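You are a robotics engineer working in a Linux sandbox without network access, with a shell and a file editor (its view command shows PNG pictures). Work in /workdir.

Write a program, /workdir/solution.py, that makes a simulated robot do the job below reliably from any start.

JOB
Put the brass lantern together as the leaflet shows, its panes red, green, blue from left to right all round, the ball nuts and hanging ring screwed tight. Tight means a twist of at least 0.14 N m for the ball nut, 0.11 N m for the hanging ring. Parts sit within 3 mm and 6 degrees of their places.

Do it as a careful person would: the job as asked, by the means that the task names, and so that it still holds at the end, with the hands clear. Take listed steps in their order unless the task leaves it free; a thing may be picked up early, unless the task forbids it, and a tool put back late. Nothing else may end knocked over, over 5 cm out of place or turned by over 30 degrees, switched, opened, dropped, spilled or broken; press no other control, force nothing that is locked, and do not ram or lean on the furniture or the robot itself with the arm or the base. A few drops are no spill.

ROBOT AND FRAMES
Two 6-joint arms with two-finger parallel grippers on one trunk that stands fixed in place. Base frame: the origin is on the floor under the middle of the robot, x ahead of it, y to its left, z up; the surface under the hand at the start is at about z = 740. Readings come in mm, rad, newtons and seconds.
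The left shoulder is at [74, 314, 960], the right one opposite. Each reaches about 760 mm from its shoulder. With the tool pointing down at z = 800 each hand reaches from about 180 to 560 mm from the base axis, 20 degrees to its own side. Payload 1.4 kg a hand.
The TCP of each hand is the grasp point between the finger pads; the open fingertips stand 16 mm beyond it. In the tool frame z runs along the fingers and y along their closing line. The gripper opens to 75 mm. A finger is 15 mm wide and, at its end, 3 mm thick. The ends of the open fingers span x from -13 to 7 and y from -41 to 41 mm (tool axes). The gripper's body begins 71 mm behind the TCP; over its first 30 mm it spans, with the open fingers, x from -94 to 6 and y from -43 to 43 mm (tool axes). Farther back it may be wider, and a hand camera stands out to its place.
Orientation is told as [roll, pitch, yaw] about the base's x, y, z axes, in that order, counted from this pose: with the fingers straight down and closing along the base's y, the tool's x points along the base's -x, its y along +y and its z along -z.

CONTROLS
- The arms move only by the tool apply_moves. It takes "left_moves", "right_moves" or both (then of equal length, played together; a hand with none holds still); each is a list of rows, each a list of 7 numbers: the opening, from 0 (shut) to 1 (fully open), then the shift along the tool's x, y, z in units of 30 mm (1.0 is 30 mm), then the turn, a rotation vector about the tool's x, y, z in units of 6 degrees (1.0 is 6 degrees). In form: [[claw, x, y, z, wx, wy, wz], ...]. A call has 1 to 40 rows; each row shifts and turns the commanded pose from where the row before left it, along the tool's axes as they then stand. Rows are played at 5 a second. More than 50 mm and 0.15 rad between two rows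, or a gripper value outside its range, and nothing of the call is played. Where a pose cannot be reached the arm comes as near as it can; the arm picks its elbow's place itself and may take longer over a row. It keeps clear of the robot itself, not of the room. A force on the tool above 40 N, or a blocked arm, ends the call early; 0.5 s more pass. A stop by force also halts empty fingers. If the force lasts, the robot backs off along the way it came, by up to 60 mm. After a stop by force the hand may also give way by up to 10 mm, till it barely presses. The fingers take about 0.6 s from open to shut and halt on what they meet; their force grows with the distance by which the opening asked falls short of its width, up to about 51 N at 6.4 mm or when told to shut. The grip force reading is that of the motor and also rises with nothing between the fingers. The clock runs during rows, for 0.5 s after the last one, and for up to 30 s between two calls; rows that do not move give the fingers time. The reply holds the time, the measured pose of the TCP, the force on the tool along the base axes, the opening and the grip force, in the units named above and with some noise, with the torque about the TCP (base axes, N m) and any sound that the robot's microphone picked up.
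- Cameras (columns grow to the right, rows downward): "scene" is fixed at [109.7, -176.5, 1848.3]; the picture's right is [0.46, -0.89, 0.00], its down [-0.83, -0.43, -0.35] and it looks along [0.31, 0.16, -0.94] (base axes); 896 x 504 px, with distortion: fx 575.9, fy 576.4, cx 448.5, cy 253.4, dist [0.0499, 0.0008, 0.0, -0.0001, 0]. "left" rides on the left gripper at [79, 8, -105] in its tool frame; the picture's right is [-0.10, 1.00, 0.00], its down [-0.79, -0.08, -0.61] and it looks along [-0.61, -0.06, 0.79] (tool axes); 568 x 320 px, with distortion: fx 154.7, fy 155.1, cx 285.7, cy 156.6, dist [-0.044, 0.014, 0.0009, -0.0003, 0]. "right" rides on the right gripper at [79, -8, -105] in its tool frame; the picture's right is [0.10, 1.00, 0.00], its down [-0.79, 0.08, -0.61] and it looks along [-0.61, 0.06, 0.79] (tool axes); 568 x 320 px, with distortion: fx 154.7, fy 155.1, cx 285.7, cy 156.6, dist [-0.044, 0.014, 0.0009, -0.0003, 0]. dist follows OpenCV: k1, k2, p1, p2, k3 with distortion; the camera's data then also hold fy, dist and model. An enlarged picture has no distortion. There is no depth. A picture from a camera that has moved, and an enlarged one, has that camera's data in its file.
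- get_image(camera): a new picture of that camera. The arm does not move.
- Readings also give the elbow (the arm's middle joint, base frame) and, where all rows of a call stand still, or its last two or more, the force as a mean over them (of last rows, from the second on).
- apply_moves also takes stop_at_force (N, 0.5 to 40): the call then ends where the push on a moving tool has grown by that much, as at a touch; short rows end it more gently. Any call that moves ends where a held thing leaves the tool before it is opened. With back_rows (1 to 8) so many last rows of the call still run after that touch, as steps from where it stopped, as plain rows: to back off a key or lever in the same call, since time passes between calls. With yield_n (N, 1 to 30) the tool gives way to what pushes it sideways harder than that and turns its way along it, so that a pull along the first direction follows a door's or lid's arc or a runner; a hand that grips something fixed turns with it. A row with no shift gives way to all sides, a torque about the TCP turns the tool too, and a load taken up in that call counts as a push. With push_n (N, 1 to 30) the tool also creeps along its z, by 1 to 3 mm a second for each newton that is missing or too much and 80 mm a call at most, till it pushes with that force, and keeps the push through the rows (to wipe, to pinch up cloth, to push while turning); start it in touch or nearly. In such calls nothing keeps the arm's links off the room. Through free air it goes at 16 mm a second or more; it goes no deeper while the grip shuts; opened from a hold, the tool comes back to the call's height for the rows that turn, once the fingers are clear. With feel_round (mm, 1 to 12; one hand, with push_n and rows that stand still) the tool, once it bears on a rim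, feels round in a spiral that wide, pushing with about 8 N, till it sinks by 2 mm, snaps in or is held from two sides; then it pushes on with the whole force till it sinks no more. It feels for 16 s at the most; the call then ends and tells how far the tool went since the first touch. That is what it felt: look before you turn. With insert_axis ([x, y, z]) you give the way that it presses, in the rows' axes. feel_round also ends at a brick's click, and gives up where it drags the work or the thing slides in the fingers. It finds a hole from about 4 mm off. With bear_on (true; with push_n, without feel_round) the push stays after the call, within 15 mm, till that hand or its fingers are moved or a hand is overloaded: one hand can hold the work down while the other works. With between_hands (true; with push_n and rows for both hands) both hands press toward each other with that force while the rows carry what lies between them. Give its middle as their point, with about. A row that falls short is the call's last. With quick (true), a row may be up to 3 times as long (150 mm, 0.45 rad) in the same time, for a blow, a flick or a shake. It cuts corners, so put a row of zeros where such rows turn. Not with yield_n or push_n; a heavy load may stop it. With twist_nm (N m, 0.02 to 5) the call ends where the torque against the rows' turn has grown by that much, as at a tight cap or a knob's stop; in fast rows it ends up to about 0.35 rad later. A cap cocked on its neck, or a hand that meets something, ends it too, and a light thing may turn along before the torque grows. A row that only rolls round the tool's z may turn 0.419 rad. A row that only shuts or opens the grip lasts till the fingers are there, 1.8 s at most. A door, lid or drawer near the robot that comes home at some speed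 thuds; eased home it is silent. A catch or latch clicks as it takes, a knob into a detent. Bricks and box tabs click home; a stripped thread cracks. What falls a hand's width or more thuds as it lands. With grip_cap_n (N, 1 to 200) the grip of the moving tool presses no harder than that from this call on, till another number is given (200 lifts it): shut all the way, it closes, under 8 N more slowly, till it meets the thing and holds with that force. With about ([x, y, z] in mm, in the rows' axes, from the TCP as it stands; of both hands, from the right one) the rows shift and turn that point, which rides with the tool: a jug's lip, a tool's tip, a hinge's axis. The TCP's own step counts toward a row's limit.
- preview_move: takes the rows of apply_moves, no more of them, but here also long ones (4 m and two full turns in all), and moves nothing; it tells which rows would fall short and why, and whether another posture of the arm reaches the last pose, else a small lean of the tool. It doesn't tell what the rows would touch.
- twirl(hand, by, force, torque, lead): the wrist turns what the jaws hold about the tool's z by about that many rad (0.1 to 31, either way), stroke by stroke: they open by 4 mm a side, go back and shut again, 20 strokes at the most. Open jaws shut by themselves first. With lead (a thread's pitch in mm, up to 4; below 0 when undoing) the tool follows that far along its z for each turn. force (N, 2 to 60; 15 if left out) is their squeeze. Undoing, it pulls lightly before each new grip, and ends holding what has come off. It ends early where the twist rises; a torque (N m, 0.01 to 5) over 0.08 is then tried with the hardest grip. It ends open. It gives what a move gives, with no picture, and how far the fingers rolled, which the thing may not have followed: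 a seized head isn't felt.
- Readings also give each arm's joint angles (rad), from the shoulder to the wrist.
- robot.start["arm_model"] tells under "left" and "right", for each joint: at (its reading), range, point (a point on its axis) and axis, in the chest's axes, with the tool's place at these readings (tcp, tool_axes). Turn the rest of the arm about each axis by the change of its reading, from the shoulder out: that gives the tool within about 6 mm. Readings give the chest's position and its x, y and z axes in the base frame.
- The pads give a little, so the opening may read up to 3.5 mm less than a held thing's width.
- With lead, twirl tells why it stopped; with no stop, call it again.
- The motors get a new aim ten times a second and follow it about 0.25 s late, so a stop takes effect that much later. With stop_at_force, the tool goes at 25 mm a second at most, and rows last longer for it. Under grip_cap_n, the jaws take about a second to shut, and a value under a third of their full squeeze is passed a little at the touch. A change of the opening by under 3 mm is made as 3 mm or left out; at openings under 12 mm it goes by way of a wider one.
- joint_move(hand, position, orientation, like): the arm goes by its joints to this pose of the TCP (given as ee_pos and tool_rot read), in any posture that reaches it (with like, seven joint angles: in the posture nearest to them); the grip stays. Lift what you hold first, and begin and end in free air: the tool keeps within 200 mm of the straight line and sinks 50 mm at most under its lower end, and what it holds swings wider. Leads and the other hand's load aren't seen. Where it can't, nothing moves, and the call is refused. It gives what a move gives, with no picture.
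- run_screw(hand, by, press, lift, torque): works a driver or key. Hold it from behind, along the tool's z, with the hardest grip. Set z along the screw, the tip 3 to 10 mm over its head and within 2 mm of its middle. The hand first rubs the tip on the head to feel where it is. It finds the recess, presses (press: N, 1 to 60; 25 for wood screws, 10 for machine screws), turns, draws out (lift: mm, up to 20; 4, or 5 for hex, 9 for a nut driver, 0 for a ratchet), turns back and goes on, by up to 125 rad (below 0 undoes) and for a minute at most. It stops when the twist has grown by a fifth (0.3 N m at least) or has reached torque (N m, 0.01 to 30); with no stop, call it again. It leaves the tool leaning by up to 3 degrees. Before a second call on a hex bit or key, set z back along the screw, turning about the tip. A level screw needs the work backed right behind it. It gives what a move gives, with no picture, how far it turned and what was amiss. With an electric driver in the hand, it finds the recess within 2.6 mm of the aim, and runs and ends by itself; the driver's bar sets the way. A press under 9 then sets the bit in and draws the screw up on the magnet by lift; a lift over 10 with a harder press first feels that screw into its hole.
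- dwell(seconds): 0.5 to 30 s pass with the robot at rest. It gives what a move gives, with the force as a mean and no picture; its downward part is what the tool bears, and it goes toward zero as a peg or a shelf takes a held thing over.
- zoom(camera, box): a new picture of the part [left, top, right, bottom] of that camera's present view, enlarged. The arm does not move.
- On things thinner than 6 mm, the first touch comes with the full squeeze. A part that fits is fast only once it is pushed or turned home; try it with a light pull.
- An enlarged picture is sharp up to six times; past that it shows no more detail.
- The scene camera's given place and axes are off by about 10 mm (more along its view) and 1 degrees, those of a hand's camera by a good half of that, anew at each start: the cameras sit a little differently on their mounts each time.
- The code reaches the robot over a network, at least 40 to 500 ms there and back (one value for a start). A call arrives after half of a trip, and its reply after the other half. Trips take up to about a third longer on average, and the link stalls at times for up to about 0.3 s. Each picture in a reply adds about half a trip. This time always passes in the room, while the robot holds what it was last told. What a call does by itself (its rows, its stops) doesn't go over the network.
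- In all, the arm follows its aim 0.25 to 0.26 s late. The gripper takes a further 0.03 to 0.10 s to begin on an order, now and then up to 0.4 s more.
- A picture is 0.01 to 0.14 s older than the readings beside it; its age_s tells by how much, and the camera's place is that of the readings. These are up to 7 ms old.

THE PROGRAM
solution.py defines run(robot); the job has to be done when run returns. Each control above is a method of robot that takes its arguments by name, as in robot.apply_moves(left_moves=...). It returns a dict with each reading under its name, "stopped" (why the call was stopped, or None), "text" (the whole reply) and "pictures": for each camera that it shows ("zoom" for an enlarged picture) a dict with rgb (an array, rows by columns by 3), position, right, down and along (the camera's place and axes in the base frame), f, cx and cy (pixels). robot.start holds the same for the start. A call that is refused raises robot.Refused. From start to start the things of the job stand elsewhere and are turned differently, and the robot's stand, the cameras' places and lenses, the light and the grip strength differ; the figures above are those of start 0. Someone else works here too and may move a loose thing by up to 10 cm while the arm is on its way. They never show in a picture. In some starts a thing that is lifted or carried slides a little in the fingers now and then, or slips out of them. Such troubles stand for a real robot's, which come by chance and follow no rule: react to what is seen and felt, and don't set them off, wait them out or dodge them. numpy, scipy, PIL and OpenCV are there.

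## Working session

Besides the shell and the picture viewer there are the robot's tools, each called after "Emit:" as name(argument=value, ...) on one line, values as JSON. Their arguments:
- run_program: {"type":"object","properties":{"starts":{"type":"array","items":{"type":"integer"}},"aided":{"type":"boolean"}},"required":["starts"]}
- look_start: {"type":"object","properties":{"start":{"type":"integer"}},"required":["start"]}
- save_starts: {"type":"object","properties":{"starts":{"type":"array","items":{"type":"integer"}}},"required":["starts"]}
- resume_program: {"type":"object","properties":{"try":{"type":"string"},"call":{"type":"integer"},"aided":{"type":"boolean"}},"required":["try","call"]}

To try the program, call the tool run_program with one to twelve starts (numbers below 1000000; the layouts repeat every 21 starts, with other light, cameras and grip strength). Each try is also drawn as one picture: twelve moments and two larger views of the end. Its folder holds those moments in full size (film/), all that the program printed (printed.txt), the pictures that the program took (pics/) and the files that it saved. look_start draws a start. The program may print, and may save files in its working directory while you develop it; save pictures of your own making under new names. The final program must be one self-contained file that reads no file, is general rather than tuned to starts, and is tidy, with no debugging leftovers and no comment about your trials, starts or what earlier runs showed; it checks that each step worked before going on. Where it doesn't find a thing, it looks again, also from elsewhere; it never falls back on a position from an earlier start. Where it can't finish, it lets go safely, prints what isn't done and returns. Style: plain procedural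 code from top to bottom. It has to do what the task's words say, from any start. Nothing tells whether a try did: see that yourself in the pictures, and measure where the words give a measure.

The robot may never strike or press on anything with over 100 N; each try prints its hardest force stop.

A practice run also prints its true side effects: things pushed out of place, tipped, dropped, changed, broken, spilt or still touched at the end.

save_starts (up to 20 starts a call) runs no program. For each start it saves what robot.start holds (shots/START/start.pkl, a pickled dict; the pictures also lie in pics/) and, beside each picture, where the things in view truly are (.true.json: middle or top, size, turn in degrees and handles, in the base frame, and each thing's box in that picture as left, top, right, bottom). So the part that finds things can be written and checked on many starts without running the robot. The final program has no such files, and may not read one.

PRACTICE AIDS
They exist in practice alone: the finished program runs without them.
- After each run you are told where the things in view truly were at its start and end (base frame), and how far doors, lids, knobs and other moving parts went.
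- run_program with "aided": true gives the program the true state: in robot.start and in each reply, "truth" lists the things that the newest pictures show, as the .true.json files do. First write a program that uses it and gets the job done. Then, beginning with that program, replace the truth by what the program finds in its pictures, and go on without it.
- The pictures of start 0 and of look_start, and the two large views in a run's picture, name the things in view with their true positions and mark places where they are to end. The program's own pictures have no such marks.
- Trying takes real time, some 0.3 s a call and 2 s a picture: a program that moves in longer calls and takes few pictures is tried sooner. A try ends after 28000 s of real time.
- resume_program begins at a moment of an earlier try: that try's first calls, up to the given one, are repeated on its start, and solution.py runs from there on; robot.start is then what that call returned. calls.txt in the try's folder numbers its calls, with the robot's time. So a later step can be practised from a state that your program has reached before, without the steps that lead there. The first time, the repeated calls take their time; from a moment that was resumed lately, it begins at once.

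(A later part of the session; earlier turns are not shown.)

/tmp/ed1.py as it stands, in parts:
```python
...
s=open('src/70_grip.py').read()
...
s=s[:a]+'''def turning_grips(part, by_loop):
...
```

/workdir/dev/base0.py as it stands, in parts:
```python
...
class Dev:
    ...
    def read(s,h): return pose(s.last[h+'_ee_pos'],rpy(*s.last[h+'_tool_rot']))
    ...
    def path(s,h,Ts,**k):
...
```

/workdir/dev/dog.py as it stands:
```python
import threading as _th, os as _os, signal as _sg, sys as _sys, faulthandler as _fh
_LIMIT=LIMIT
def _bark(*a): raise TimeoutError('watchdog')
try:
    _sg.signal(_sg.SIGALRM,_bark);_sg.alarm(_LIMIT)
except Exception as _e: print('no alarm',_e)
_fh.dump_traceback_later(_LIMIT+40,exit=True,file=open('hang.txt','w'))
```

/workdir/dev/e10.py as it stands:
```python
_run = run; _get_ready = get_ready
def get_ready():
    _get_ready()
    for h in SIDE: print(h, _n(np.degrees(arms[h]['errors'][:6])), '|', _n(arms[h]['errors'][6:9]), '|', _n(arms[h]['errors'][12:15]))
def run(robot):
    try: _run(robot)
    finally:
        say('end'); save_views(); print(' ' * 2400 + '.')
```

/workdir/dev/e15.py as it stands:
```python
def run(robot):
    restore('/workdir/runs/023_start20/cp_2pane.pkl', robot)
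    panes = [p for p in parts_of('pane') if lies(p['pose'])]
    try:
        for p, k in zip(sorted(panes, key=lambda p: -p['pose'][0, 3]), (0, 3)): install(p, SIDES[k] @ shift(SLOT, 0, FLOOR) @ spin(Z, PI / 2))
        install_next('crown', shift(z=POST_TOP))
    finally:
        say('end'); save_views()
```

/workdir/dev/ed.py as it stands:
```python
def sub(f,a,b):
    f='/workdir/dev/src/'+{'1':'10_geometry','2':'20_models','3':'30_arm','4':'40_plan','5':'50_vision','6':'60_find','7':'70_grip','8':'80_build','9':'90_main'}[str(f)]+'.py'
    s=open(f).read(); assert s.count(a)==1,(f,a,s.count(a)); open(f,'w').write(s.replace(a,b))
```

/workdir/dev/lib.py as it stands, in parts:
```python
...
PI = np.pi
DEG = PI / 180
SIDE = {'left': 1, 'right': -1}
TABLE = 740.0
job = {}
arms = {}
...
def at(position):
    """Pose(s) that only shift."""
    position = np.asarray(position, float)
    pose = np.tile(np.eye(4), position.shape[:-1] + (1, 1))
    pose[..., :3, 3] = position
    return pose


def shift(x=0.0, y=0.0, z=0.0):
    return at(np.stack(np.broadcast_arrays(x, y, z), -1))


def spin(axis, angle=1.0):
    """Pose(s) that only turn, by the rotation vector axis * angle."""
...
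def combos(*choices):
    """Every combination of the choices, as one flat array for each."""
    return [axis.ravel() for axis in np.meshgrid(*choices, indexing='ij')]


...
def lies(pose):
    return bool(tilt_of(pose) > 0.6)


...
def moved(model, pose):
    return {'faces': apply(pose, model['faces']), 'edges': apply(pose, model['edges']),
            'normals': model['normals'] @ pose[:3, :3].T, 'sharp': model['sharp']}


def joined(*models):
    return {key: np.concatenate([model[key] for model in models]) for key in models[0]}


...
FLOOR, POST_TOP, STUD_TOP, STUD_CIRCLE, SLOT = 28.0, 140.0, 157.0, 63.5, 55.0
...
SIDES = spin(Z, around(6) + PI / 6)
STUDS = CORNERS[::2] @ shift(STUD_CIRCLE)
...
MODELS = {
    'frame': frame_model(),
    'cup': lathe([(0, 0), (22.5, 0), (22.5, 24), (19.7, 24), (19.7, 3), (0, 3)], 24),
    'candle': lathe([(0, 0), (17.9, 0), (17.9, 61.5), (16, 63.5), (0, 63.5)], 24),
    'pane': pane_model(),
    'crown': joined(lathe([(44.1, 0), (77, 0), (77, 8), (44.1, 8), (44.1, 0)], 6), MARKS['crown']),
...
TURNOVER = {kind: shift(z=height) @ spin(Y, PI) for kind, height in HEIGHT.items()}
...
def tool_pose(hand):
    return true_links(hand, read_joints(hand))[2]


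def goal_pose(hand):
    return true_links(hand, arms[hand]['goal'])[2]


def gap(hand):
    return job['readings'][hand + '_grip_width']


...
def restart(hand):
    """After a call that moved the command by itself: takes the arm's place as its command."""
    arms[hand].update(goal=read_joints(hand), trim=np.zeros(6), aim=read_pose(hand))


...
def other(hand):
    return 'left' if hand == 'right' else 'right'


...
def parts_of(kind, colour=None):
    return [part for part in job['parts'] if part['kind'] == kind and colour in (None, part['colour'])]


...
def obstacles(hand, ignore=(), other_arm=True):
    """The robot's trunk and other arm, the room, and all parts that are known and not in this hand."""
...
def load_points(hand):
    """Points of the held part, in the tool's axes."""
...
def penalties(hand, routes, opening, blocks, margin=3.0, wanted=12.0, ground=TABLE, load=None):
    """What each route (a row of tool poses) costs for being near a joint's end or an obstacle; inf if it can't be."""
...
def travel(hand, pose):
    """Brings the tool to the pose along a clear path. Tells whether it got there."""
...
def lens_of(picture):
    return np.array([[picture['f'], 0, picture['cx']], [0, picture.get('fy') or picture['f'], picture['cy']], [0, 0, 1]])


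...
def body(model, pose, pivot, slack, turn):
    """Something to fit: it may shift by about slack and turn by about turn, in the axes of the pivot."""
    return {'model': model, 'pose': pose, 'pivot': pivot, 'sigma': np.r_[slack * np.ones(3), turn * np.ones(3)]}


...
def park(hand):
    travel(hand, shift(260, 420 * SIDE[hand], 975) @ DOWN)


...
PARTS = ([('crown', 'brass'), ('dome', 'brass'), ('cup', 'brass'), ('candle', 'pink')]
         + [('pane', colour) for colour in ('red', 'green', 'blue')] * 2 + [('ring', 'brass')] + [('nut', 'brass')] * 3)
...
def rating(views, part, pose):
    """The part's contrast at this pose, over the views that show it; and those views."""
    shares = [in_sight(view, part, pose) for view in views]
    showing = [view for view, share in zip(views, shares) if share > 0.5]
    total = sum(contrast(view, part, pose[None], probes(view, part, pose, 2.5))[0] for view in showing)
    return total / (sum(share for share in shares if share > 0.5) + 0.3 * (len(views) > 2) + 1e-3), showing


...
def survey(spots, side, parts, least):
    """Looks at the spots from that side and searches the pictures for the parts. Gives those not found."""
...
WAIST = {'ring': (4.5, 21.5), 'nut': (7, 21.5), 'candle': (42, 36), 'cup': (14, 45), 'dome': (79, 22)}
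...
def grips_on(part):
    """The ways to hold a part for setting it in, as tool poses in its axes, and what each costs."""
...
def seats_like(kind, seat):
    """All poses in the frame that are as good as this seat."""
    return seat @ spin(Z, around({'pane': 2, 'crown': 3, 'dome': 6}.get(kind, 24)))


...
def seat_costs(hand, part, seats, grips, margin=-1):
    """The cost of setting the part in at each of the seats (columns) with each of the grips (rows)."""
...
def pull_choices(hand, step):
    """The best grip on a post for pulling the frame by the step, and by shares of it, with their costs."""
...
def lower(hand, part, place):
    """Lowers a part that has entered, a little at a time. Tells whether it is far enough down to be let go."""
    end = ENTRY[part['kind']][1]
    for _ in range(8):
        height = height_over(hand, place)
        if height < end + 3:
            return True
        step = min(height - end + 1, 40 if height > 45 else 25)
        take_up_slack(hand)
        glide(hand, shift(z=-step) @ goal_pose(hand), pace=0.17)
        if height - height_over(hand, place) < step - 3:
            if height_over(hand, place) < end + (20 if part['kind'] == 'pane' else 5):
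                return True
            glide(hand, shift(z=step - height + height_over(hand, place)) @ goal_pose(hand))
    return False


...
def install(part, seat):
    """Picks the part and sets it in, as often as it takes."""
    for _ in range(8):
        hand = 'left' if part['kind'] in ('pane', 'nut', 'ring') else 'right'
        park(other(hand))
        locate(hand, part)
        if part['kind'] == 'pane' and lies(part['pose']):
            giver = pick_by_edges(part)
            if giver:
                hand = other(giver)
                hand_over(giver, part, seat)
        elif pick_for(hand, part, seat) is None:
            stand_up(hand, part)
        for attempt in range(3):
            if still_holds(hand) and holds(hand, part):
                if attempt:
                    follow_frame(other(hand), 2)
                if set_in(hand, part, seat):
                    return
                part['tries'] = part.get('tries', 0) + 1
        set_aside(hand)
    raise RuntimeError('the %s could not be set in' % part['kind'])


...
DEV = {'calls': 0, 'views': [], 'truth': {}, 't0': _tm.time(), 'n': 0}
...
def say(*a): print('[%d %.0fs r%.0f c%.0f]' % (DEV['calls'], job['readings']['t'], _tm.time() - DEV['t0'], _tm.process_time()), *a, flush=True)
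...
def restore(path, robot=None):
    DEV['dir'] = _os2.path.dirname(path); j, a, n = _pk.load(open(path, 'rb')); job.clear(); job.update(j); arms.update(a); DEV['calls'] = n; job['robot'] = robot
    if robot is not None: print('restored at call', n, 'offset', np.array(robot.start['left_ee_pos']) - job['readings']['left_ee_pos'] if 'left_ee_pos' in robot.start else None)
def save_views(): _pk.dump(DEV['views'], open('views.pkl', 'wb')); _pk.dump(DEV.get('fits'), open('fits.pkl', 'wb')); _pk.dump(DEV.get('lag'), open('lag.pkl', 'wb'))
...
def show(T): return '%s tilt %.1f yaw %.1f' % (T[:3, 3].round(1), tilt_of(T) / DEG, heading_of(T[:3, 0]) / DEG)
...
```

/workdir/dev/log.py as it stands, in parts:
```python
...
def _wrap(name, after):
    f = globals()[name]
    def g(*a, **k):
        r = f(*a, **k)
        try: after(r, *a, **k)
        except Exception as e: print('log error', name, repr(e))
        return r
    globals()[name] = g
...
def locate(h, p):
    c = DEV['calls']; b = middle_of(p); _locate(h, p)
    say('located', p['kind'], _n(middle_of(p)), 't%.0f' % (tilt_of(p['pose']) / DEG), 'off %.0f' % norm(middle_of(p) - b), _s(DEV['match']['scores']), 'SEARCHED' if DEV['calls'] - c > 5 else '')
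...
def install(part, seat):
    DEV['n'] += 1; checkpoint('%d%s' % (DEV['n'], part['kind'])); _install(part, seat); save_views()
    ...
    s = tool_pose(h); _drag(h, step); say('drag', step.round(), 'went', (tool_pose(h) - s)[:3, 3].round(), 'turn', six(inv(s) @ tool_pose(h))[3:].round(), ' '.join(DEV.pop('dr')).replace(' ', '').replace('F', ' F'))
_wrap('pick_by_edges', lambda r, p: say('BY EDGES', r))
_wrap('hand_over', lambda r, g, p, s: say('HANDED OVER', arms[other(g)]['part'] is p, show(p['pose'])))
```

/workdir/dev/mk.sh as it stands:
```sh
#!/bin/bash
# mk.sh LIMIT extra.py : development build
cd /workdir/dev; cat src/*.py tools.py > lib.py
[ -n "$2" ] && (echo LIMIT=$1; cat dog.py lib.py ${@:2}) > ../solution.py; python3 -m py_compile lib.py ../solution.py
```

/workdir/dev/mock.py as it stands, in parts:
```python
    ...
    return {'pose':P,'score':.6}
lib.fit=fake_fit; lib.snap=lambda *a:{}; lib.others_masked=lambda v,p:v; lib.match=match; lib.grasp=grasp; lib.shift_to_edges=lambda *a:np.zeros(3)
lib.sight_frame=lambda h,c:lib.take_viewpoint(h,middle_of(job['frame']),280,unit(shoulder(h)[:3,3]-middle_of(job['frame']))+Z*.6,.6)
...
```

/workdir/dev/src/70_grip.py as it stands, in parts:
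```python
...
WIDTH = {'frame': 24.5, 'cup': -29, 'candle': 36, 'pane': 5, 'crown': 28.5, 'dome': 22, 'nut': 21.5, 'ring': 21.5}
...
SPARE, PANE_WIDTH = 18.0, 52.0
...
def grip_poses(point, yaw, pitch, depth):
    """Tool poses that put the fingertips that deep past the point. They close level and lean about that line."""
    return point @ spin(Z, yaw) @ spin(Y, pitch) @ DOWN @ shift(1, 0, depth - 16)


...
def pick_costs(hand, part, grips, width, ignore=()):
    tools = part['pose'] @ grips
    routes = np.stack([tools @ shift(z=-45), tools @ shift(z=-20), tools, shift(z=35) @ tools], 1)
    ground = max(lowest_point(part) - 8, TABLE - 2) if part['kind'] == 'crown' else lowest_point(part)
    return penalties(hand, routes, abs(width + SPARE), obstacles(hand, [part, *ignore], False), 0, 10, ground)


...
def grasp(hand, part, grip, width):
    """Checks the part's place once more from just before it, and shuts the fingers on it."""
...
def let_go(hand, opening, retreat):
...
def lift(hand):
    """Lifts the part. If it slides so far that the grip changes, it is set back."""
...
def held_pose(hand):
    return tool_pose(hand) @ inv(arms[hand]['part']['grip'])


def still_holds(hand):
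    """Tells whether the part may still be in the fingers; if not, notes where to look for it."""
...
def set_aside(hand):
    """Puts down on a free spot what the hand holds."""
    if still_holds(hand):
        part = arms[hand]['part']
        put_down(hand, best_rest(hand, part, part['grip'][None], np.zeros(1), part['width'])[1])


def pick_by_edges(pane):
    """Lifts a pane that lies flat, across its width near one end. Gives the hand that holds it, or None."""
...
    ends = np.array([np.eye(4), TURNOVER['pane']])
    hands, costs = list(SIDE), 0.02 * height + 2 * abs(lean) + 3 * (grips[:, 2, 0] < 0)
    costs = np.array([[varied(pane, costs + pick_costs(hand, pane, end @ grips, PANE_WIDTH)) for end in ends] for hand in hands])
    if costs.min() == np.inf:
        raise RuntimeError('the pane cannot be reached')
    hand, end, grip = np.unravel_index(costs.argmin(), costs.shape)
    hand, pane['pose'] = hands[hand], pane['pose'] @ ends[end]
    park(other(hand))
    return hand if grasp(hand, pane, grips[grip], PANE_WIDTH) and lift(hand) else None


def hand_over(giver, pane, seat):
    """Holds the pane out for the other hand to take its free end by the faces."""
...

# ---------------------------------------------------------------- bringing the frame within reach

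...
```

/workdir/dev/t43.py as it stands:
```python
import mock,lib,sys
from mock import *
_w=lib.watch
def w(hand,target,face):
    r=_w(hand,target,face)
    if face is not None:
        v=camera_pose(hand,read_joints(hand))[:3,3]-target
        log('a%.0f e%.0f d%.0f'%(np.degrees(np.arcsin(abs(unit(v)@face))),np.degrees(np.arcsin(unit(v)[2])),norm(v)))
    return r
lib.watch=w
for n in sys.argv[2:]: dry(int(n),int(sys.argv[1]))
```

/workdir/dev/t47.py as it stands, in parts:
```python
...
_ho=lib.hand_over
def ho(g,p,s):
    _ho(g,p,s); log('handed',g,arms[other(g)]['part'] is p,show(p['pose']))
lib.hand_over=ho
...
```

```bash
cd /workdir/dev; cat > t50.py <<'E'
from lib import *
for run in ('023_start20/cp_2pane','021_start100/cp_3pane','021_start102/cp_6pane','021_start103/cp_8pane','021_start104/cp_3pane'):
    restore('../runs/%s.pkl'%run)
    pane=[p for p in parts_of('pane') if 'seat' not in p][0]; grips,c=grips_on(pane)
    for k in range(6):
        seat=SIDES[k]@shift(SLOT,0,FLOOR)@spin(Z,PI/2)
        print((job['frame']['pose']@seat)[:2,3].round(),[(h,np.isfinite(seat_costs(h,pane,seats_like('pane',seat),grips).min(1)).sum()) for h in SIDE])
    print()
E
python3 t50.py; head -20 ../runs/024_start20/printed.txt | cut -c1-200
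```

```text
[311. 150.] [('left', np.int64(60)), ('right', np.int64(0))]
[256. 153.] [('left', np.int64(86)), ('right', np.int64(22))]
[227. 106.] [('left', np.int64(62)), ('right', np.int64(42))]
[253.  57.] [('left', np.int64(62)), ('right', np.int64(0))]
[308.  55.] [('left', np.int64(86)), ('right', np.int64(44))]
[337. 102.] [('left', np.int64(80)), ('right', np.int64(28))]

[304. 151.] [('left', np.int64(62)), ('right', np.int64(0))]
[250. 144.] [('left', np.int64(86)), ('right', np.int64(30))]
[228.  94.] [('left', np.int64(64)), ('right', np.int64(38))]
[261.  50.] [('left', np.int64(62)), ('right', np.int64(0))]
[316.  56.] [('left', np.int64(86)), ('right', np.int64(38))]
[337. 107.] [('left', np.int64(62)), ('right', np.int64(22))]

[304. 153.] [('left', np.int64(56)), ('right', np.int64(0))]
[249. 147.] [('left', np.int64(86)), ('right', np.int64(30))]
[227.  97.] [('left', np.int64(56)), ('right', np.int64(38))]
[259.  52.] [('left', np.int64(62)), ('right', np.int64(0))]
[314.  58.] [('left', np.int64(86)), ('right', np.int64(38))]
[336. 108.] [('left', np.int64(62)), ('right', np.int64(22))]

[296. 152.] [('left', np.int64(62)), ('right', np.int64(0))]
[243. 138.] [('left', np.int64(80)), ('right', np.int64(32))]
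[228.  85.] [('left', np.int64(62)), ('right', np.int64(38))]
[266.  46.] [('left', np.int64(62)), ('right', np.int64(18))]
[320.  60.] [('left', np.int64(80)), ('right', np.int64(38))]
[334. 113.] [('left', np.int64(62)), ('right', np.int64(16))]

[315. 147.] [('left', np.int64(62)), ('right', np.int64(0))]
[260. 151.] [('left', np.int64(86)), ('right', np.int64(22))]
[229. 106.] [('left', np.int64(66)), ('right', np.int64(40))]
[252.  57.] [('left', np.int64(62)), ('right', np.int64(0))]
[307.  52.] [('left', np.int64(86)), ('right', np.int64(44))]
[338.  97.] [('left', np.int64(86)), ('right', np.int64(30))]

restored at call 291 offset [ 0.1  0.  -0.1]
[291 579s r79 c1] checkpoint 1pane
[296 593s r89 c2] located pane 430.9 86.4 746.2 t87 off 2 69/71 
[305 606s r99 c2] grasp l pane gap 50.9 72 nudge 0.2 -0.3 0.4 fit -0.3 1.1 0.0 0.7 0.0 -0.2 p10
[306 608s r101 c2] BY EDGES left
[314 631s r126 c5] put down True [291.  534.2 762.6] tilt 100.0 yaw 0.0
[314 631s r126 c5] HANDED OVER False [291.  534.2 762.6] tilt 100.0 yaw 0.0
[319 640s r134 c6] located pane 289.4 477.9 742.3 t89 off 11 74/73 
[329 653s r142 c6] grasp l pane gap 51.1 73 nudge -1.0 -0.3 -0.3 fit 0.4 -0.5 0.2 0.0 -0.2 -0.2 p1
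[330 655s r144 c6] BY EDGES left
[335 663s r152 c6] put down True [291.  534.2 762.6] tilt 100.0 yaw 0.0
[335 663s r152 c6] HANDED OVER False [291.  534.2 762.6] tilt 100.0 yaw 0.0
[340 672s r159 c7] located pane 290.8 479.8 741.8 t90 off 11 73/73 
[347 682s r165 c7] grasp l pane gap 51.1 73 nudge -0.1 -1.6 -1.2 fit 0.1 1.0 -0.2 0.1 -0.2 -0.1 p0
[348 684s r167 c7] BY EDGES left
[353 693s r174 c7] put down True [291.  534.2 762.6] tilt 100.0 yaw 0.0
[353 693s r174 c7] HANDED OVER False [291.  534.2 762.6] tilt 100.0 yaw 0.0
[358 702s r182 c8] located pane 290.8 481.0 742.3 t90 off 11 74/73 
[365 712s r189 c8] grasp l pane gap 51.1 73 nudge -1.0 0.1 0.0 fit -0.2 -0.5 -0.2 0.3 0.2 -0.1 p0
[366 714s r191 c8] BY EDGES left
```

```bash
cd /workdir/dev; python3 - <<'E'
from ed import sub
s=open('src/70_grip.py').read()
a=s.index('def pick_by_edges'); b=s.index("# ---------------------------------------------------------------- bringing the frame")
s=s[:a]+'''def hand_over(giver, pane, grips, costs):
    """Holds the pane out for the other hand to take its upper end by the faces, or else puts it down."""
    taker, random, count = other(giver), job['random'], 3000
    grips, costs = grips[np.argsort(costs)[:6]], np.sort(costs)[:6]
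    places = at(random.uniform((280, -150, 860), (440, 150, 1020), (count, 3))) @ spin(random.uniform(-2, 2, (count, 3)))
    away = shift(z=np.array([0, -45]))
    giving = penalties(giver, (places @ pane['grip'])[:, None] @ away, 75, obstacles(giver, (), False), 15, 40)
    giving += 2 * SIDE[giver] * (places @ pane['grip'])[:, 1, 2]
    places, giving = places[np.argsort(giving)[:200]], np.sort(giving)[:200]
    routes = (places[:, None] @ grips).reshape(-1, 1, 4, 4) @ away
    taking = penalties(taker, routes, SPARE, obstacles(taker, [pane], False), 15, 40)
    costs = giving[:, None] + costs + taking.reshape(len(places), -1)
    place, grip = np.unravel_index(costs.argmin(), costs.shape)
    park(taker)
    if costs.min() < np.inf and travel(giver, places[place] @ pane['grip']) and still_holds(giver):
        pane['pose'], held = held_pose(giver), {key: pane[key] for key in ('grip', 'width')}
        if grasp(taker, pane, grips[grip], WIDTH['pane']):
            let_go(giver, pane['width'] + held['width'] + SPARE, -45 * goal_pose(giver)[:3, 2])
            park(giver)
            return
        pane.update(held)
        park(taker)
    set_aside(giver)


def pick_flat(pane, seat):
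    """Lifts a pane that lies flat across its width, and passes it on until the left hand holds it by the faces."""
    height, yaw, side, lean = combos([15, 30, 45], [-PI / 2, PI / 2], [-1, 1], np.linspace(-0.4, 0.6, 6))
    grips = grip_poses(shift(z=height), yaw, side * (PI / 2 + lean), 4 - 5 * abs(lean))
    ways = [(hand, end) for hand in SIDE for end in (np.eye(4), TURNOVER['pane'])]
    costs = np.array([pick_costs(hand, pane, end @ grips, PANE_WIDTH) for hand, end in ways])
    costs += 0.02 * height + 2 * abs(lean) + 3 * (grips[:, 2, 0] < 0)
    if costs.min() == np.inf:
        raise RuntimeError('the pane cannot be reached')
    way, grip = np.unravel_index(costs.argmin(), costs.shape)
    hand, pane['pose'] = ways[way][0], pane['pose'] @ ways[way][1]
    park(other(hand))
    if grasp(hand, pane, grips[grip], PANE_WIDTH) and lift(hand):
        grips, costs = grips_on(pane)
        if hand == 'left':
            hand_over('left', pane, grips, -costs)
            pane['grip'] = TURNOVER['pane'] @ pane['grip']
        if still_holds('right'):
            hand_over('right', pane, grips, costs + seat_costs('left', pane, seats_like('pane', seat), grips).min(1))


'''+s[b:]
open('src/70_grip.py','w').write(s)
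sub(7,"let_go(giver, pane['width'] + held['width'] + SPARE,","let_go(giver, held['width'] + SPARE,")
sub(8,"""    for _ in range(8):
        hand = 'left' if part['kind'] in ('pane', 'nut', 'ring') else 'right'
        park(other(hand))
        locate(hand, part)
        if part['kind'] == 'pane' and lies(part['pose']):
            giver = pick_by_edges(part)
            if giver:
                hand = other(giver)
                hand_over(giver, part, seat)
""","""    hand = 'left' if part['kind'] in ('pane', 'nut', 'ring') else 'right'
    for _ in range(8):
        park(other(hand))
        locate(hand, part)
        if part['kind'] == 'pane' and lies(part['pose']):
            pick_flat(part, seat)
""")
s=open('log.py').read(); s=s[:s.index("_wrap('pick_by_edges'")]+"_wrap('hand_over', lambda r, g, p, *s: say('HANDED OVER', g, arms[other(g)]['part'] is p, show(p['pose'])))\n"; open('log.py','w').write(s)
s=open('t47.py').read().replace("def ho(g,p,s):\n    _ho(g,p,s)","def ho(g,p,*s):\n    _ho(g,p,*s)"); open('t47.py','w').write(s)
E
bash mk.sh 3000 log.py e15.py; python3 t47.py pane 90 90 14 2>&1 | cut -c1-300
```

```text
0 [503. 117.] head -127 |pa handed left True [421.4 143.5 937.1] tilt 63.2 yaw -13.8 handed right True [412.9 144.6 949.1] tilt 70.8 yaw 68.5 cpu 5
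1 [430. 172.] head -18 |pa handed left True [ 377.7 -124.2  936.6] tilt 49.4 yaw -34.3 handed right True [ 366.9  140.3 1007.7] tilt 72.5 yaw 33.4 cpu 2
2 [427.  59.] head 20 |pa handed left True [ 440.8  -25.8 1003.9] tilt 63.6 yaw -15.3 handed right True [ 415.6  -25.5 1011.6] tilt 58.8 yaw 48.6 cpu 3
3 [512. 161.] head 113 |pa ERROR the pane cannot be reached [512. 161. 743.] cpu 1
4 [364. 232.] head 29 |pa ERROR the pane cannot be reached [364. 232. 743.] cpu 0
5 [533. 245.] head 16 |pa ERROR the pane cannot be reached [533. 245. 743.] cpu 1
6 [459.  25.] head 135 |pa handed left True [397.1  -8.9 961.7] tilt 59.5 yaw -33.0 handed right True [412.  145.2 949. ] tilt 70.9 yaw 68.6 cpu 2
7 [384. 174.] head -64 |pa handed left True [ 427.5   77.7 1019.4] tilt 69.6 yaw -26.9 handed right True [ 366.6  140.6 1007.6] tilt 72.5 yaw 33.4 cpu 2
8 [364. -31.] head 19 |pa handed right False [315.3 -85.8 762.6] tilt 100.0 yaw 0.0 handed right False [315.3 -85.8 762.6] tilt 100.0 yaw 0.0 handed right False [315.3 -85.8 762.6] tilt 100.0 yaw 0.0 handed right False [315.3 -85.8 762.6] tilt 100.0 yaw 0.0 handed right True [419.2 145.3 967.2] tilt
9 [425.  71.] head -5 |pa ERROR the pane cannot be reached [425.  71. 743.] cpu 1
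10 [435. 171.] head -24 |pa handed left True [ 339.6 -109.5  955.4] tilt 66.6 yaw -12.1 handed right True [403.7  -3.1 896.9] tilt 56.6 yaw 51.5 cpu 5
11 [570. 307.] head 10 |pa handed left True [ 361.4 -145.7  941.8] tilt 46.9 yaw -41.6 handed right True [425.5 134.3 996. ] tilt 74.3 yaw 30.3 cpu 2
12 [445. 104.] head 163 |pa ERROR the pane cannot be reached [445. 104. 743.] cpu 1
13 [370. 152.] head -67 |pa ERROR the pane cannot be reached [370. 152. 743.] cpu 1
```

```bash
cd /workdir/dev; python3 - <<'E'
from ed import sub
sub(7,"""    taker, random, count = other(giver), job['random'], 3000
    grips, costs = grips[np.argsort(costs)[:6]], np.sort(costs)[:6]
""","""    taker, random, count = other(giver), job['random'], 2000
""")
sub(7,"""    giving += 2 * SIDE[giver] * (places @ pane['grip'])[:, 1, 2]
    places, giving = places[np.argsort(giving)[:200]], np.sort(giving)[:200]
""","""    places, giving = places[np.argsort(giving)[:200]], np.sort(giving)[:200]
    giving += 2 * SIDE[giver] * (places @ pane['grip'])[:, 1, 2]
""")
sub(7,"        grips, costs = grips_on(pane)\n        if hand","        grips, costs = (each[1::4] for each in grips_on(pane))\n        if hand")
sub(7,"hand_over('left', pane, grips, -costs)","hand_over('left', pane, grips, 0 * costs)")
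E
bash mk.sh 3000 log.py e15.py; python3 t47.py pane 90 90 12 2>&1 | cut -c1-300 | grep -v ERROR
```

```text
0 [503. 117.] head -127 |pa handed left True [410.5 125.6 979.2] tilt 38.6 yaw 6.6 handed right True [401.8 -28.8 951.3] tilt 108.5 yaw -58.0 cpu 5
1 [430. 172.] head -18 |pa handed left True [ 385.3 -146.1  982.6] tilt 47.5 yaw -9.7 handed right True [437.2 -32.8 971.2] tilt 88.3 yaw 6.5 cpu 3
2 [427.  59.] head 20 |pa handed left True [ 422.6  -14.6 1019.1] tilt 37.4 yaw -14.5 handed right True [418.8  18.3 971.6] tilt 94.4 yaw -121.9 cpu 2
6 [459.  25.] head 135 |pa handed left True [ 422.4  111.5 1015.9] tilt 50.2 yaw 0.9 handed right True [351.    1.5 998.7] tilt 85.9 yaw 14.7 cpu 2
7 [384. 174.] head -64 |pa handed left True [ 397.9 -100.3 1007.4] tilt 85.4 yaw -30.6 handed right True [396.4  -0.2 996.6] tilt 55.3 yaw 37.1 cpu 2
8 [364. -31.] head 19 |pa handed right True [425.6 140.2 975.8] tilt 109.8 yaw -112.2 cpu 3
10 [435. 171.] head -24 |pa handed left True [ 434.4 -133.3  893. ] tilt 50.2 yaw -7.0 handed right True [432.1  82.  965.7] tilt 80.1 yaw -148.0 cpu 6
11 [570. 307.] head 10 |pa handed left True [ 363.7 -123.8  864. ] tilt 54.2 yaw -62.8 handed right True [414.7  34.7 965.1] tilt 78.6 yaw 32.0 cpu 3
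```

Emit:
resume_program(try="023_start20", call=291)

```text
start 20: the program ran to its end; ended at 862 s after 144 calls; force stops 0; side effects: none; picture: runs/025_start20/film.png
truly, at the start (base frame, mm): lantern frame middle [530.0, -20.0, 818.0], turned -90.0 degrees; lantern pane middle [455.0, 310.0, 803.0], turned -90.0 degrees; lantern pane middle [455.0, 225.0, 803.0], turned -90.0 degrees; lantern pane middle [535.0, 310.0, 803.0], turned -90.0 degrees; lantern pane middle [455.0, 140.0, 803.0], turned -90.0 degrees; lantern pane middle [535.0, 225.0, 803.0], turned -90.0 degrees; lantern pane middle [535.0, 140.0, 803.0], turned -90.0 degrees; candle cup middle [452.0, -170.0, 760.0], turned -90.0 degrees; lantern candle middle [568.0, -166.0, 780.0], turned 156.0 degrees; crown plate middle [495.0, -438.0, 760.0], turned -90.0 degrees; lantern dome middle [495.0, -277.0, 795.0], turned -60.0 degrees; ball nut middle [431.0, 379.0, 759.0], turned -68.0 degrees; ball nut middle [450.0, 435.0, 762.0], turned -90.0 degrees; ball nut middle [633.0, 347.0, 750.0], turned 173.0 degrees; hanging ring middle [530.0, 407.0, 756.0], turned -102.0 degrees; lantern parts board middle [495.0, -330.0, 748.0], turned -90.0 degrees
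truly, at the end (base frame, mm): lantern frame middle [289.0, 103.0, 818.0], turned -92.0 degrees; lantern pane middle [455.0, 310.0, 803.0], turned -90.0 degrees; lantern pane middle [319.0, 149.0, 823.0], turned 148.0 degrees; lantern pane middle [535.0, 310.0, 803.0], turned -90.0 degrees; lantern pane middle [260.0, 56.0, 823.0], turned -32.0 degrees; lantern pane middle [535.0, 225.0, 803.0], turned -90.0 degrees; lantern pane middle [535.0, 140.0, 803.0], turned -90.0 degrees; candle cup middle [290.0, 103.0, 780.0], turned 8.0 degrees; lantern candle middle [533.0, -118.0, 763.0], turned 169.0 degrees; crown plate middle [290.0, 103.0, 884.0], turned 28.0 degrees; lantern dome middle [491.0, -195.0, 805.0], turned -55.0 degrees; ball nut middle [431.0, 379.0, 759.0], turned -68.0 degrees; ball nut middle [450.0, 435.0, 762.0], turned -90.0 degrees; ball nut middle [633.0, 347.0, 750.0], turned 173.0 degrees; hanging ring middle [530.0, 407.0, 756.0], turned -102.0 degrees; pane rack board middle [495.0, 280.0, 754.0], turned -90.0 degrees
[291 579s r0 c1] checkpoint 1pane
[296 593s r11 c2] located pane 431.1 86.6 746.5 t87 off 2 66/71 
[305 606s r20 c2] grasp l pane gap 51.1 72 nudge -0.6 -0.1 -0.4 fit 0.1 0.6 0.2 0.6 -0.1 -0.1 p10
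[315 628s r46 c3] grasp r pane gap 4.3 61 nudge 1.4 1.6 3.4 fit 0.2 -0.3 -1.7 -0.8 0.0 -0.4 p31
[318 636s r55 c3] HANDED OVER left True [439.8 -73.6 956.7] tilt 65.1 yaw -26.9
[326 655s r78 c4] grasp l pane gap 4.1 67 nudge -2.2 -0.4 -1.2 fit 1.2 0.3 -1.4 0.0 0.2 -0.2 p50
[329 663s r87 c4] HANDED OVER right True [402.6 136.  996. ] tilt 64.3 yaw 53.8
[338 679s r105 c4] steer grip change 3.5 1.4 0.4 0.6 -0.4 -1.0 
     334 -0.2 -12.4 124.0 0.2 0.3 -0.4 | 66/65/61/64 
     337 0.2 -0.6 114.5 0.6 -0.4 -0.2 | 68/66/62/64 
[342 688s r115 c5] lower True 114.5(0.2 -0.6 F2) 104.1(0.3 -0.4 F-0) 64.5(0.1 -0.1 F1) 25.9(-0.3 -0.3 F1) 0.7(-0.3 -0.1 F1)
[346 691s r120 c5] SEATED pane
     345 -0.8 1.6 -0.3 1.0 -0.3 -0.5 | 67/66/59/65 
[346 691s r120 c5] checkpoint 2pane
[351 704s r130 c6] located pane 379.9 48.4 741.0 t90 off 5 65/62 
[361 722s r142 c6] grasp l pane gap 51.1 72 nudge -0.4 1.0 0.3 fit 0.0 -0.7 0.1 -1.0 -0.1 0.2 p1
[370 740s r162 c7] grasp r pane gap 4.1 67 nudge -0.3 -0.5 -3.6 fit 2.2 1.3 0.1 0.9 0.1 0.4 p52
[373 747s r169 c7] HANDED OVER left True [426.8  76.  918. ] tilt 31.7 yaw -8.6
[384 768s r192 c7] grasp l pane gap 4.1 66 nudge -1.0 0.8 -1.0 fit 1.1 -0.3 -2.2 -0.3 0.0 -0.7 p67
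[387 776s r201 c7] HANDED OVER right True [ 380.5 -138.2  964.5] tilt 87.4 yaw 171.4
[399 797s r228 c10] steer grip change -0.5 -1.6 -0.2 -0.5 -0.7 -1.0 
     392 1.0 -17.7 122.3 -0.5 -0.8 -0.5 | 66/65/65/70 
     395 0.2 -13.8 121.3 -0.1 -0.3 -0.2 | 67/66/64/70 
     398 0.6 -0.1 117.0 0.2 0.1 -0.4 | 67/65/62/71 
[403 807s r239 c10] lower True 117.0(0.6 -0.1 F-1) 102.7(-0.5 -0.8 F2) 62.7(-0.0 -0.4 F1) 22.9(-0.4 -1.0 F0) 0.3(-0.2 -0.5 F5)
[407 810s r243 c10] SEATED pane
     406 -0.3 -0.4 -0.4 -0.1 0.8 0.0 | 66/65/54/63 
[407 810s r243 c10] checkpoint 3crown
[412 822s r251 c11] located crown 517.7 -396.0 756.3 t4 off 1 68/68 
[419 837s r260 c11] grasp r crown gap 27.8 68 nudge -0.2 0.6 0.3 fit -0.1 0.0 -0.1 -0.2 0.2 0.3 p5
[429 854s r280 c12] steer grip change -1.3 0.1 -0.2 0.3 0.1 -0.2 
     425 0.5 1.4 31.6 0.7 -0.0 0.0 | 65/68/66/71 
     428 -0.8 -0.1 21.7 -0.0 0.1 0.0 | 67/68/65/68 
[431 858s r284 c12] lower True 21.7(-0.8 -0.1 F-0) 9.7(-0.8 -0.3 F0) -0.2(-0.8 -0.4 F2)
[435 861s r289 c13] SEATED crown
     434 -0.8 -0.3 0.3 -0.0 -0.2 0.2 | 64/67/68/69 
[435 861s r289 c13] end
```

```bash
cd /workdir/dev; cat > e16.py <<'E'
def run(robot):
    restore('/workdir/runs/021_start110/cp_13dome.pkl', robot); job['readings'] = robot.start; DEV['calls'] = 710
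    for h in SIDE: restart(h); arms[h]['opening'] = gap(h)
    arms['right']['opening'] = 0
    p = parts_of('dome')[0]; p.update(pose=shift(*tool_pose('right')[:2, 3], TABLE), fallen=True)
    try: install(p, shift(z=POST_TOP))
    finally:
        say('end'); save_views()
E
bash mk.sh 3000 log.py e16.py; sed -n 708,713p ../runs/021_start110/calls.txt
```

```text
708 1515.6 s apply_moves
709 1516.9 s apply_moves
710 1520.6 s apply_moves
711 1522.5 s dwell
712 1523.8 s apply_moves
713 1526.9 s apply_moves
```

Emit:
resume_program(try="021_start110", call=710)

```text
start 110: the program ran to its end; ended at 1709 s after 96 calls; force stops 0; side effects: none; picture: runs/026_start110/film.png
truly, at the start (base frame, mm): lantern frame middle [530.0, -20.0, 818.0], turned -90.0 degrees; lantern pane middle [455.0, 310.0, 803.0], turned -90.0 degrees; lantern pane middle [455.0, 225.0, 803.0], turned -90.0 degrees; lantern pane middle [535.0, 310.0, 803.0], turned -90.0 degrees; lantern pane middle [455.0, 140.0, 803.0], turned -90.0 degrees; lantern pane middle [535.0, 225.0, 803.0], turned -90.0 degrees; lantern pane middle [535.0, 140.0, 803.0], turned -90.0 degrees; candle cup middle [465.0, -168.0, 760.0], turned -93.0 degrees; lantern candle middle [551.0, -173.0, 780.0], turned -93.0 degrees; crown plate middle [492.0, -438.0, 760.0], turned -94.0 degrees; lantern dome middle [454.0, -261.0, 795.0], turned -12.0 degrees; ball nut middle [450.0, 380.0, 762.0], turned -90.0 degrees; ball nut middle [410.0, 411.0, 754.0], turned -160.0 degrees; ball nut middle [525.0, 380.0, 762.0], turned -90.0 degrees; hanging ring middle [525.0, 435.0, 774.0], turned -90.0 degrees; lantern parts board middle [498.0, -330.0, 748.0], turned -93.0 degrees
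truly, at the end (base frame, mm): lantern frame middle [289.0, 102.0, 818.0], turned -92.0 degrees; lantern pane middle [319.0, 149.0, 823.0], turned -32.0 degrees; lantern pane middle [315.0, 54.0, 823.0], turned -153.0 degrees; lantern pane middle [234.0, 104.0, 823.0], turned -92.0 degrees; lantern pane middle [259.0, 55.0, 823.0], turned -32.0 degrees; lantern pane middle [264.0, 151.0, 823.0], turned 27.0 degrees; candle cup middle [289.0, 102.0, 780.0], turned 4.0 degrees; lantern candle middle [289.0, 103.0, 804.0], turned -111.0 degrees; crown plate middle [289.0, 102.0, 884.0], turned 27.0 degrees; lantern dome middle [289.0, 102.0, 928.0], turned 88.0 degrees; ball nut middle [235.0, 136.0, 902.0], turned -103.0 degrees; ball nut middle [345.0, 131.0, 902.0], turned -113.0 degrees; ball nut middle [286.0, 39.0, 902.0], turned -3.0 degrees; hanging ring middle [525.0, 435.0, 774.0], turned -90.0 degrees; pane rack board middle [495.0, 280.0, 754.0], turned -90.0 degrees
truly, parts that move: water pump slides from 0 (shut) to 24 (open) mm: -0 at the start, -0 to -0 on the way, -0 at the end
restored at call 695 offset [-27.  383.2  28.9]
[710 1521s r1418 c1] checkpoint 1dome
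[753 1608s r1499 c11] located dome 448.2 -296.6 777.7 t120 off 170 59/54 SEARCHED
[762 1626s r1511 c11] grasp r dome gap 21.0 47 nudge -0.2 -1.1 -0.0 fit -0.9 0.8 -0.1 1.4 1.5 0.0 p39
[770 1647s r1532 c11] put down True [ 333.1 -381.3  759.4] tilt 27.0 yaw -11.9
[775 1658s r1541 c12] located dome 313.6 -389.3 786.6 t0 off 36 61/62 
[782 1670s r1549 c12] grasp r dome gap 21.0 58 nudge 0.4 0.3 -0.0 fit -0.7 0.3 0.6 -0.2 0.3 -0.1 p29
[801 1700s r1593 c15] steer grip change -0.9 2.7 -2.4 1.1 0.8 1.2 
     788 -3.8 7.0 38.0 1.4 1.0 1.3 | 66/69/63/50 
     791 -0.6 -0.1 43.9 -0.0 0.0 -0.1 | 64/69/63/49 
     794 -0.8 -0.3 10.6 -0.1 0.2 0.0 | 66/68/62/53 
     797 0.8 -1.1 14.1 -0.3 -0.4 -0.1 | 66/69/64/54 
     800 -0.6 -0.3 13.7 0.0 0.1 -0.1 | 65/69/62/54 
[802 1704s r1597 c15] lower True 13.7(-0.6 -0.3 F-3) 2.3(0.1 -0.8 F0)
[806 1707s r1602 c16] SEATED dome
     805 0.5 -0.6 1.1 -0.2 -0.1 0.1 | 63/69/65/58 
[806 1707s r1602 c16] end
```

```bash
cd /workdir/dev; cat src/*.py > /tmp/final.py; awk 'length>125{print FILENAME":"FNR": "length}' src/*.py | wc -l; awk 'length>120{print FILENAME":"FNR":"$0}' src/*.py | cut -c5-; python3 - <<'E'
import ast,re,collections
s=open('/tmp/final.py').read(); t=ast.parse(s)
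loads=collections.Counter(n.id for n in ast.walk(t) if isinstance(n,ast.Name) and isinstance(n.ctx,ast.Load))
for n in t.body:
    names=[n.name] if isinstance(n,ast.FunctionDef) else [x.id for x in ast.walk(n) if isinstance(x,ast.Name) and isinstance(x.ctx,ast.Store)] if isinstance(n,ast.Assign) else []
    for x in names:
        if not loads[x]: print('unused',x)
    if isinstance(n,ast.FunctionDef):
        l={x.id for x in ast.walk(n) if isinstance(x,ast.Name) and isinstance(x.ctx,ast.Load)}
        for x in {x.id for x in ast.walk(n) if isinstance(x,ast.Name) and isinstance(x.ctx,ast.Store)}|{a.arg for a in n.args.args}:
            if x not in l and x!='_': print('unused local',n.name,x)
for k in set(re.findall(r"job\['([a-z _]+)'\]",s))|{'holders'}: print(k,s.count("'%s'"%k),end='; ')
E
```

```text
10
20_models.py:75:MARKS = {'frame': joined(*[moved(STUD, pose) for pose in STUDS]), 'crown': joined(*[moved(HOLE, pose) for pose in STUDS]),
20_models.py:114:    'nut': lathe(THREADED + [(7.7, 14.6), (5.7, 16.3), (7.1, 19.1), (7.5, 21.7), (6.9, 24.5), (5.2, 26.8), (2.7, 28.3), (0, 29)], 20),
40_plan.py:84:        tight = np.clip(wanted - clear, 0, None) / (wanted - margin) + np.interp(room[batch], (0, 0.04, 0.15), (1.5, 0.45, 0))
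50_vision.py:9:    return np.array([[picture['f'], 0, picture['cx']], [0, picture.get('fy') or picture['f'], picture['cy']], [0, 0, 1]])
50_vision.py:64:    middle = cv2.projectPoints(local, np.zeros(3), np.zeros(3), lens_of(whole), np.array(whole['dist'], float))[0].ravel()
50_vision.py:76:def take_viewpoint(hand, target, distance, side, spread=0.35, unlike=(), margin=20.0, ignore=(), keep_off=(), face=None):
50_vision.py:101:    costs = costs[best] + penalties(hand, tools[:, None], gap(hand), blocks, margin, margin + 10, load=load_points(hand))
50_vision.py:241:    nodes = bodies + [body(None, view['camera'], view['camera'], shake, shake * 0.2 * DEG) for view, shake in zip(views, shakes)]
50_vision.py:251:                points, pushes, offsets, weights = edge_samples(view, poses[eye], each['model'], poses[index], faces, int(3 * blur) + 2)
60_find.py:40:    return joined(MODELS['frame'], *[moved(MODELS[part['kind']], part['seat']) for part in job['parts'] if 'seat' in part])
60_find.py:60:    for hand, x, y in (('left', 490, 0), ('right', 490, 0), ('left', 350, 150), ('right', 450, -250), ('left', 490, 250)) * 2:
60_find.py:196:    """Looks near the spots, one for each view, for the part with at least that rating. Gives its fitted body, or None."""
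60_find.py:263:            missing = survey([np.array([x, y, TABLE + 30]) for y in range(-520, 561, 135)], (-1, 0, slope), missing, least)
70_grip.py:39:    height, depth, pitches = {'candle': (57, 6, np.linspace(-0.6, 0.2, 9)), 'dome': (79, 5, np.linspace(-0.9, 0.9, 10))}[kind]
70_grip.py:69:    _, first, same = np.unique(routes[:, :, 0].reshape(-1, 16).round(2) + 0.0, axis=0, return_index=True, return_inverse=True)
70_grip.py:238:    for by_loop, brushed in [(False, ()), (False, small)] * (part['kind'] in WAIST) + [(True, small)] * (part['kind'] == 'ring'):
70_grip.py:276:    places = at(random.uniform((280, -150, 860), (440, 150, 1020), (count, 3))) @ spin(random.uniform(-2, 2, (count, 3)))
70_grip.py:344:        total = costs + 6 * (1 - share) + penalties(hand, routes, WIDTH['frame'], obstacles(hand, [frame], False), 15, 35)
70_grip.py:368:    cost, hand, grip, share = min(pull_choices('left', step) + pull_choices('right', step), key=lambda choice: choice[0])
80_build.py:21:        return body(MODELS['pane'], pose, tool_pose(hand), np.array([slack, 0.3, slack]), np.array([0.2 * DEG, turn, 0.3 * DEG]))
80_build.py:56:    """Brings the held part over its seat, down through the heights. Gives the seat's pose as this arm sees it, or None."""
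90_main.py:123:        left = [kind for index, (kind, _) in enumerate(PARTS) if [k for k, _ in PARTS[:index]].count(kind) >= built.count(kind)]
unused local mask_out mask
table_edge 2; room 1; sightings 2; readings 5; frame 37; parts 13; robot 1; studs known 5; random 5; holders 0; places 7; 
```

```bash
cd /workdir/dev; cat > /tmp/p3.py <<'E'
import sys; sys.path.insert(0,'/workdir/dev')
from ed import sub
sub(2,"""for pose in STUDS]), 'crown': joined""","""for pose in STUDS]),
         'crown': joined""")
sub(2,"(7.5, 21.7), (6.9, 24.5), (5.2","(7.5, 21.7),\n                             (6.9, 24.5), (5.2")
sub(4,"""        tight = np.clip(wanted - clear, 0, None) / (wanted - margin) + np.interp(room[batch], (0, 0.04, 0.15), (1.5, 0.45, 0))
        costs[batch] = np.where(clear < margin, np.inf, tight)""","""        tight = np.clip(wanted - clear, 0, None) / (wanted - margin)
        strained = np.interp(room[batch], (0, 0.04, 0.15), (1.5, 0.45, 0))
        costs[batch] = np.where(clear < margin, np.inf, tight + strained)""")
sub(5,"""    return np.array([[picture['f'], 0, picture['cx']], [0, picture.get('fy') or picture['f'], picture['cy']], [0, 0, 1]])""",
"""    fy = picture.get('fy') or picture['f']
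    return np.array([[picture['f'], 0, picture['cx']], [0, fy, picture['cy']], [0, 0, 1]])""")
sub(5,"""    middle = cv2.projectPoints(local, np.zeros(3), np.zeros(3), lens_of(whole), np.array(whole['dist'], float))[0].ravel()""",
"""    distortion = np.array(whole['dist'], float)
    middle = cv2.projectPoints(local, np.zeros(3), np.zeros(3), lens_of(whole), distortion)[0].ravel()""")
sub(5,"margin=20.0, ignore=(), keep_off=(), face=None):","margin=20.0,\n                   ignore=(), keep_off=(), face=None):")
sub(5,"""    costs = costs[best] + penalties(hand, tools[:, None], gap(hand), blocks, margin, margin + 10, load=load_points(hand))""",
"""    load = load_points(hand)
    costs = costs[best] + penalties(hand, tools[:, None], gap(hand), blocks, margin, margin + 10, load=load)""")
sub(5,"shake * 0.2 * DEG) for view, shake in","shake * 0.2 * DEG)\n                      for view, shake in")
sub(5,"each['model'], poses[index], faces, int(3 * blur) + 2)","each['model'], poses[index],\n                                                                faces, int(3 * blur) + 2)")
sub(6,"""    return joined(MODELS['frame'], *[moved(MODELS[part['kind']], part['seat']) for part in job['parts'] if 'seat' in part])""",
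"""    built = [moved(MODELS[part['kind']], part['seat']) for part in job['parts'] if 'seat' in part]
    return joined(MODELS['frame'], *built)""")
sub(6,"""    for hand, x, y in (('left', 490, 0), ('right', 490, 0), ('left', 350, 150), ('right', 450, -250), ('left', 490, 250)) * 2:""",
"""    looks = ('left', 490, 0), ('right', 490, 0), ('left', 350, 150), ('right', 450, -250), ('left', 490, 250)
    for hand, x, y in looks * 2:""")
sub(6,"Looks near the spots, one for each view, for the part with at least that rating. Gives its fitted body, or None.","The part's fitted body near the spots, one for each view; None if nothing there has the least rating.")
sub(6,"""            missing = survey([np.array([x, y, TABLE + 30]) for y in range(-520, 561, 135)], (-1, 0, slope), missing, least)""",
"""            spots = [np.array([x, y, TABLE + 30]) for y in range(-520, 561, 135)]
            missing = survey(spots, (-1, 0, slope), missing, least)""")
sub(6,"job.update(holders=panes, table_edge","job.update(table_edge")
sub(7,"np.linspace(-0.6, 0.2, 9)), 'dome'","np.linspace(-0.6, 0.2, 9)),\n                              'dome'")
sub(7,"""    _, first, same = np.unique(routes[:, :, 0].reshape(-1, 16).round(2) + 0.0, axis=0, return_index=True, return_inverse=True)""",
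"""    starts = routes[:, :, 0].reshape(-1, 16).round(2) + 0.0
    _, first, same = np.unique(starts, axis=0, return_index=True, return_inverse=True)""")
sub(7,"""    for by_loop, brushed in [(False, ()), (False, small)] * (part['kind'] in WAIST) + [(True, small)] * (part['kind'] == 'ring'):""",
"""    ways = [(False, ()), (False, small)] * (part['kind'] in WAIST) + [(True, small)] * (part['kind'] == 'ring')
    for by_loop, brushed in ways:""")
sub(7,"""(count, 3))) @ spin(random.uniform(-2, 2, (count, 3)))""","""(count, 3)))
    places = places @ spin(random.uniform(-2, 2, (count, 3)))""")
sub(7,"""        total = costs + 6 * (1 - share) + penalties(hand, routes, WIDTH['frame'], obstacles(hand, [frame], False), 15, 35)""",
"""        total = costs + 6 * (1 - share)
        total += penalties(hand, routes, WIDTH['frame'], obstacles(hand, [frame], False), 15, 35)""")
sub(7,"""    cost, hand, grip, share = min(pull_choices('left', step) + pull_choices('right', step), key=lambda choice: choice[0])""",
"""    choices = pull_choices('left', step) + pull_choices('right', step)
    cost, hand, grip, share = min(choices, key=lambda choice: choice[0])""")
sub(8,"""        return body(MODELS['pane'], pose, tool_pose(hand), np.array([slack, 0.3, slack]), np.array([0.2 * DEG, turn, 0.3 * DEG]))""",
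"""        slacks, turns = np.array([slack, 0.3, slack]), np.array([0.2 * DEG, turn, 0.3 * DEG])
        return body(MODELS['pane'], pose, tool_pose(hand), slacks, turns)""")
sub(8,"Brings the held part over its seat, down through the heights. Gives the seat's pose as this arm sees it, or None.","Brings the held part down through the heights. Gives the seat's pose as this arm sees it, or None.")
sub(9,"""        built = [part['kind'] for part in job['parts'] if 'seat' in part]
        left = [kind for index, (kind, _) in enumerate(PARTS) if [k for k, _ in PARTS[:index]].count(kind) >= built.count(kind)]
""","""        left = [kind for kind, _ in PARTS]
        for part in job['parts']:
            if 'seat' in part:
                left.remove(part['kind'])
""")
E
python3 /tmp/p3.py; awk 'length>120{print FILENAME":"FNR":"$0}' src/*.py; bash mk.sh 3600 log.py e10.py; ONLY=cup,pane,crown,dome,ring python3 t43.py 1 3 | cut -c1-400
```

```text
3 q4 [2, -4] pull [299. -20.] pull [280. 102.] |cu |pa a70 e9 d256 |pa a53 e17 d254 |pa a67 e22 d299 |pa a53 e5 d267 |pa a31 e39 d307 |pa a66 e23 d220 |cr 
  File "/workdir/dev/mock.py", line 56, in inst
    try:_inst(part,seat)
        ~~~~~^^^^^^^^^^^
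  File "/workdir/dev/lib.py", line 1773, in install
    locate(hand, part)
    ~~~~~~^^^^^^^^^^^^
  File "/workdir/dev/lib.py", line 1151, in locate
    part['pose'] = right_way_round(views, kind, found['pose'])
                   ~~~~~~~~~~~~~~~^^^^^^^^^^^^^^^^^^^^^^^^^^^^
  File "/workdir/dev/lib.py", line 830, in right_way_round
    faces = apply(inv(view['camera']), np.concatenate([apply(turned, MODELS[kind]['faces']), view['blinds']]))
                      ~~~~^^^^^^^^^^
KeyError: 'camera'
 sim 394 cpu 14
```

```bash
cd /workdir/dev; sed -i 's/^lib.fit=fake_fit;/lib.right_way_round=lambda v,k,p:p; lib.fit=fake_fit;/' mock.py; rm -rf src_027; cp -r src src_027; head -c 200 ../solution.py
```

```text
LIMIT=3600
import threading as _th, os as _os, signal as _sg, sys as _sys, faulthandler as _fh
_LIMIT=LIMIT
def _bark(*a): raise TimeoutError('watchdog')
try:
    _sg.signal(_sg.SIGALRM,_bark);_sg.ala
```

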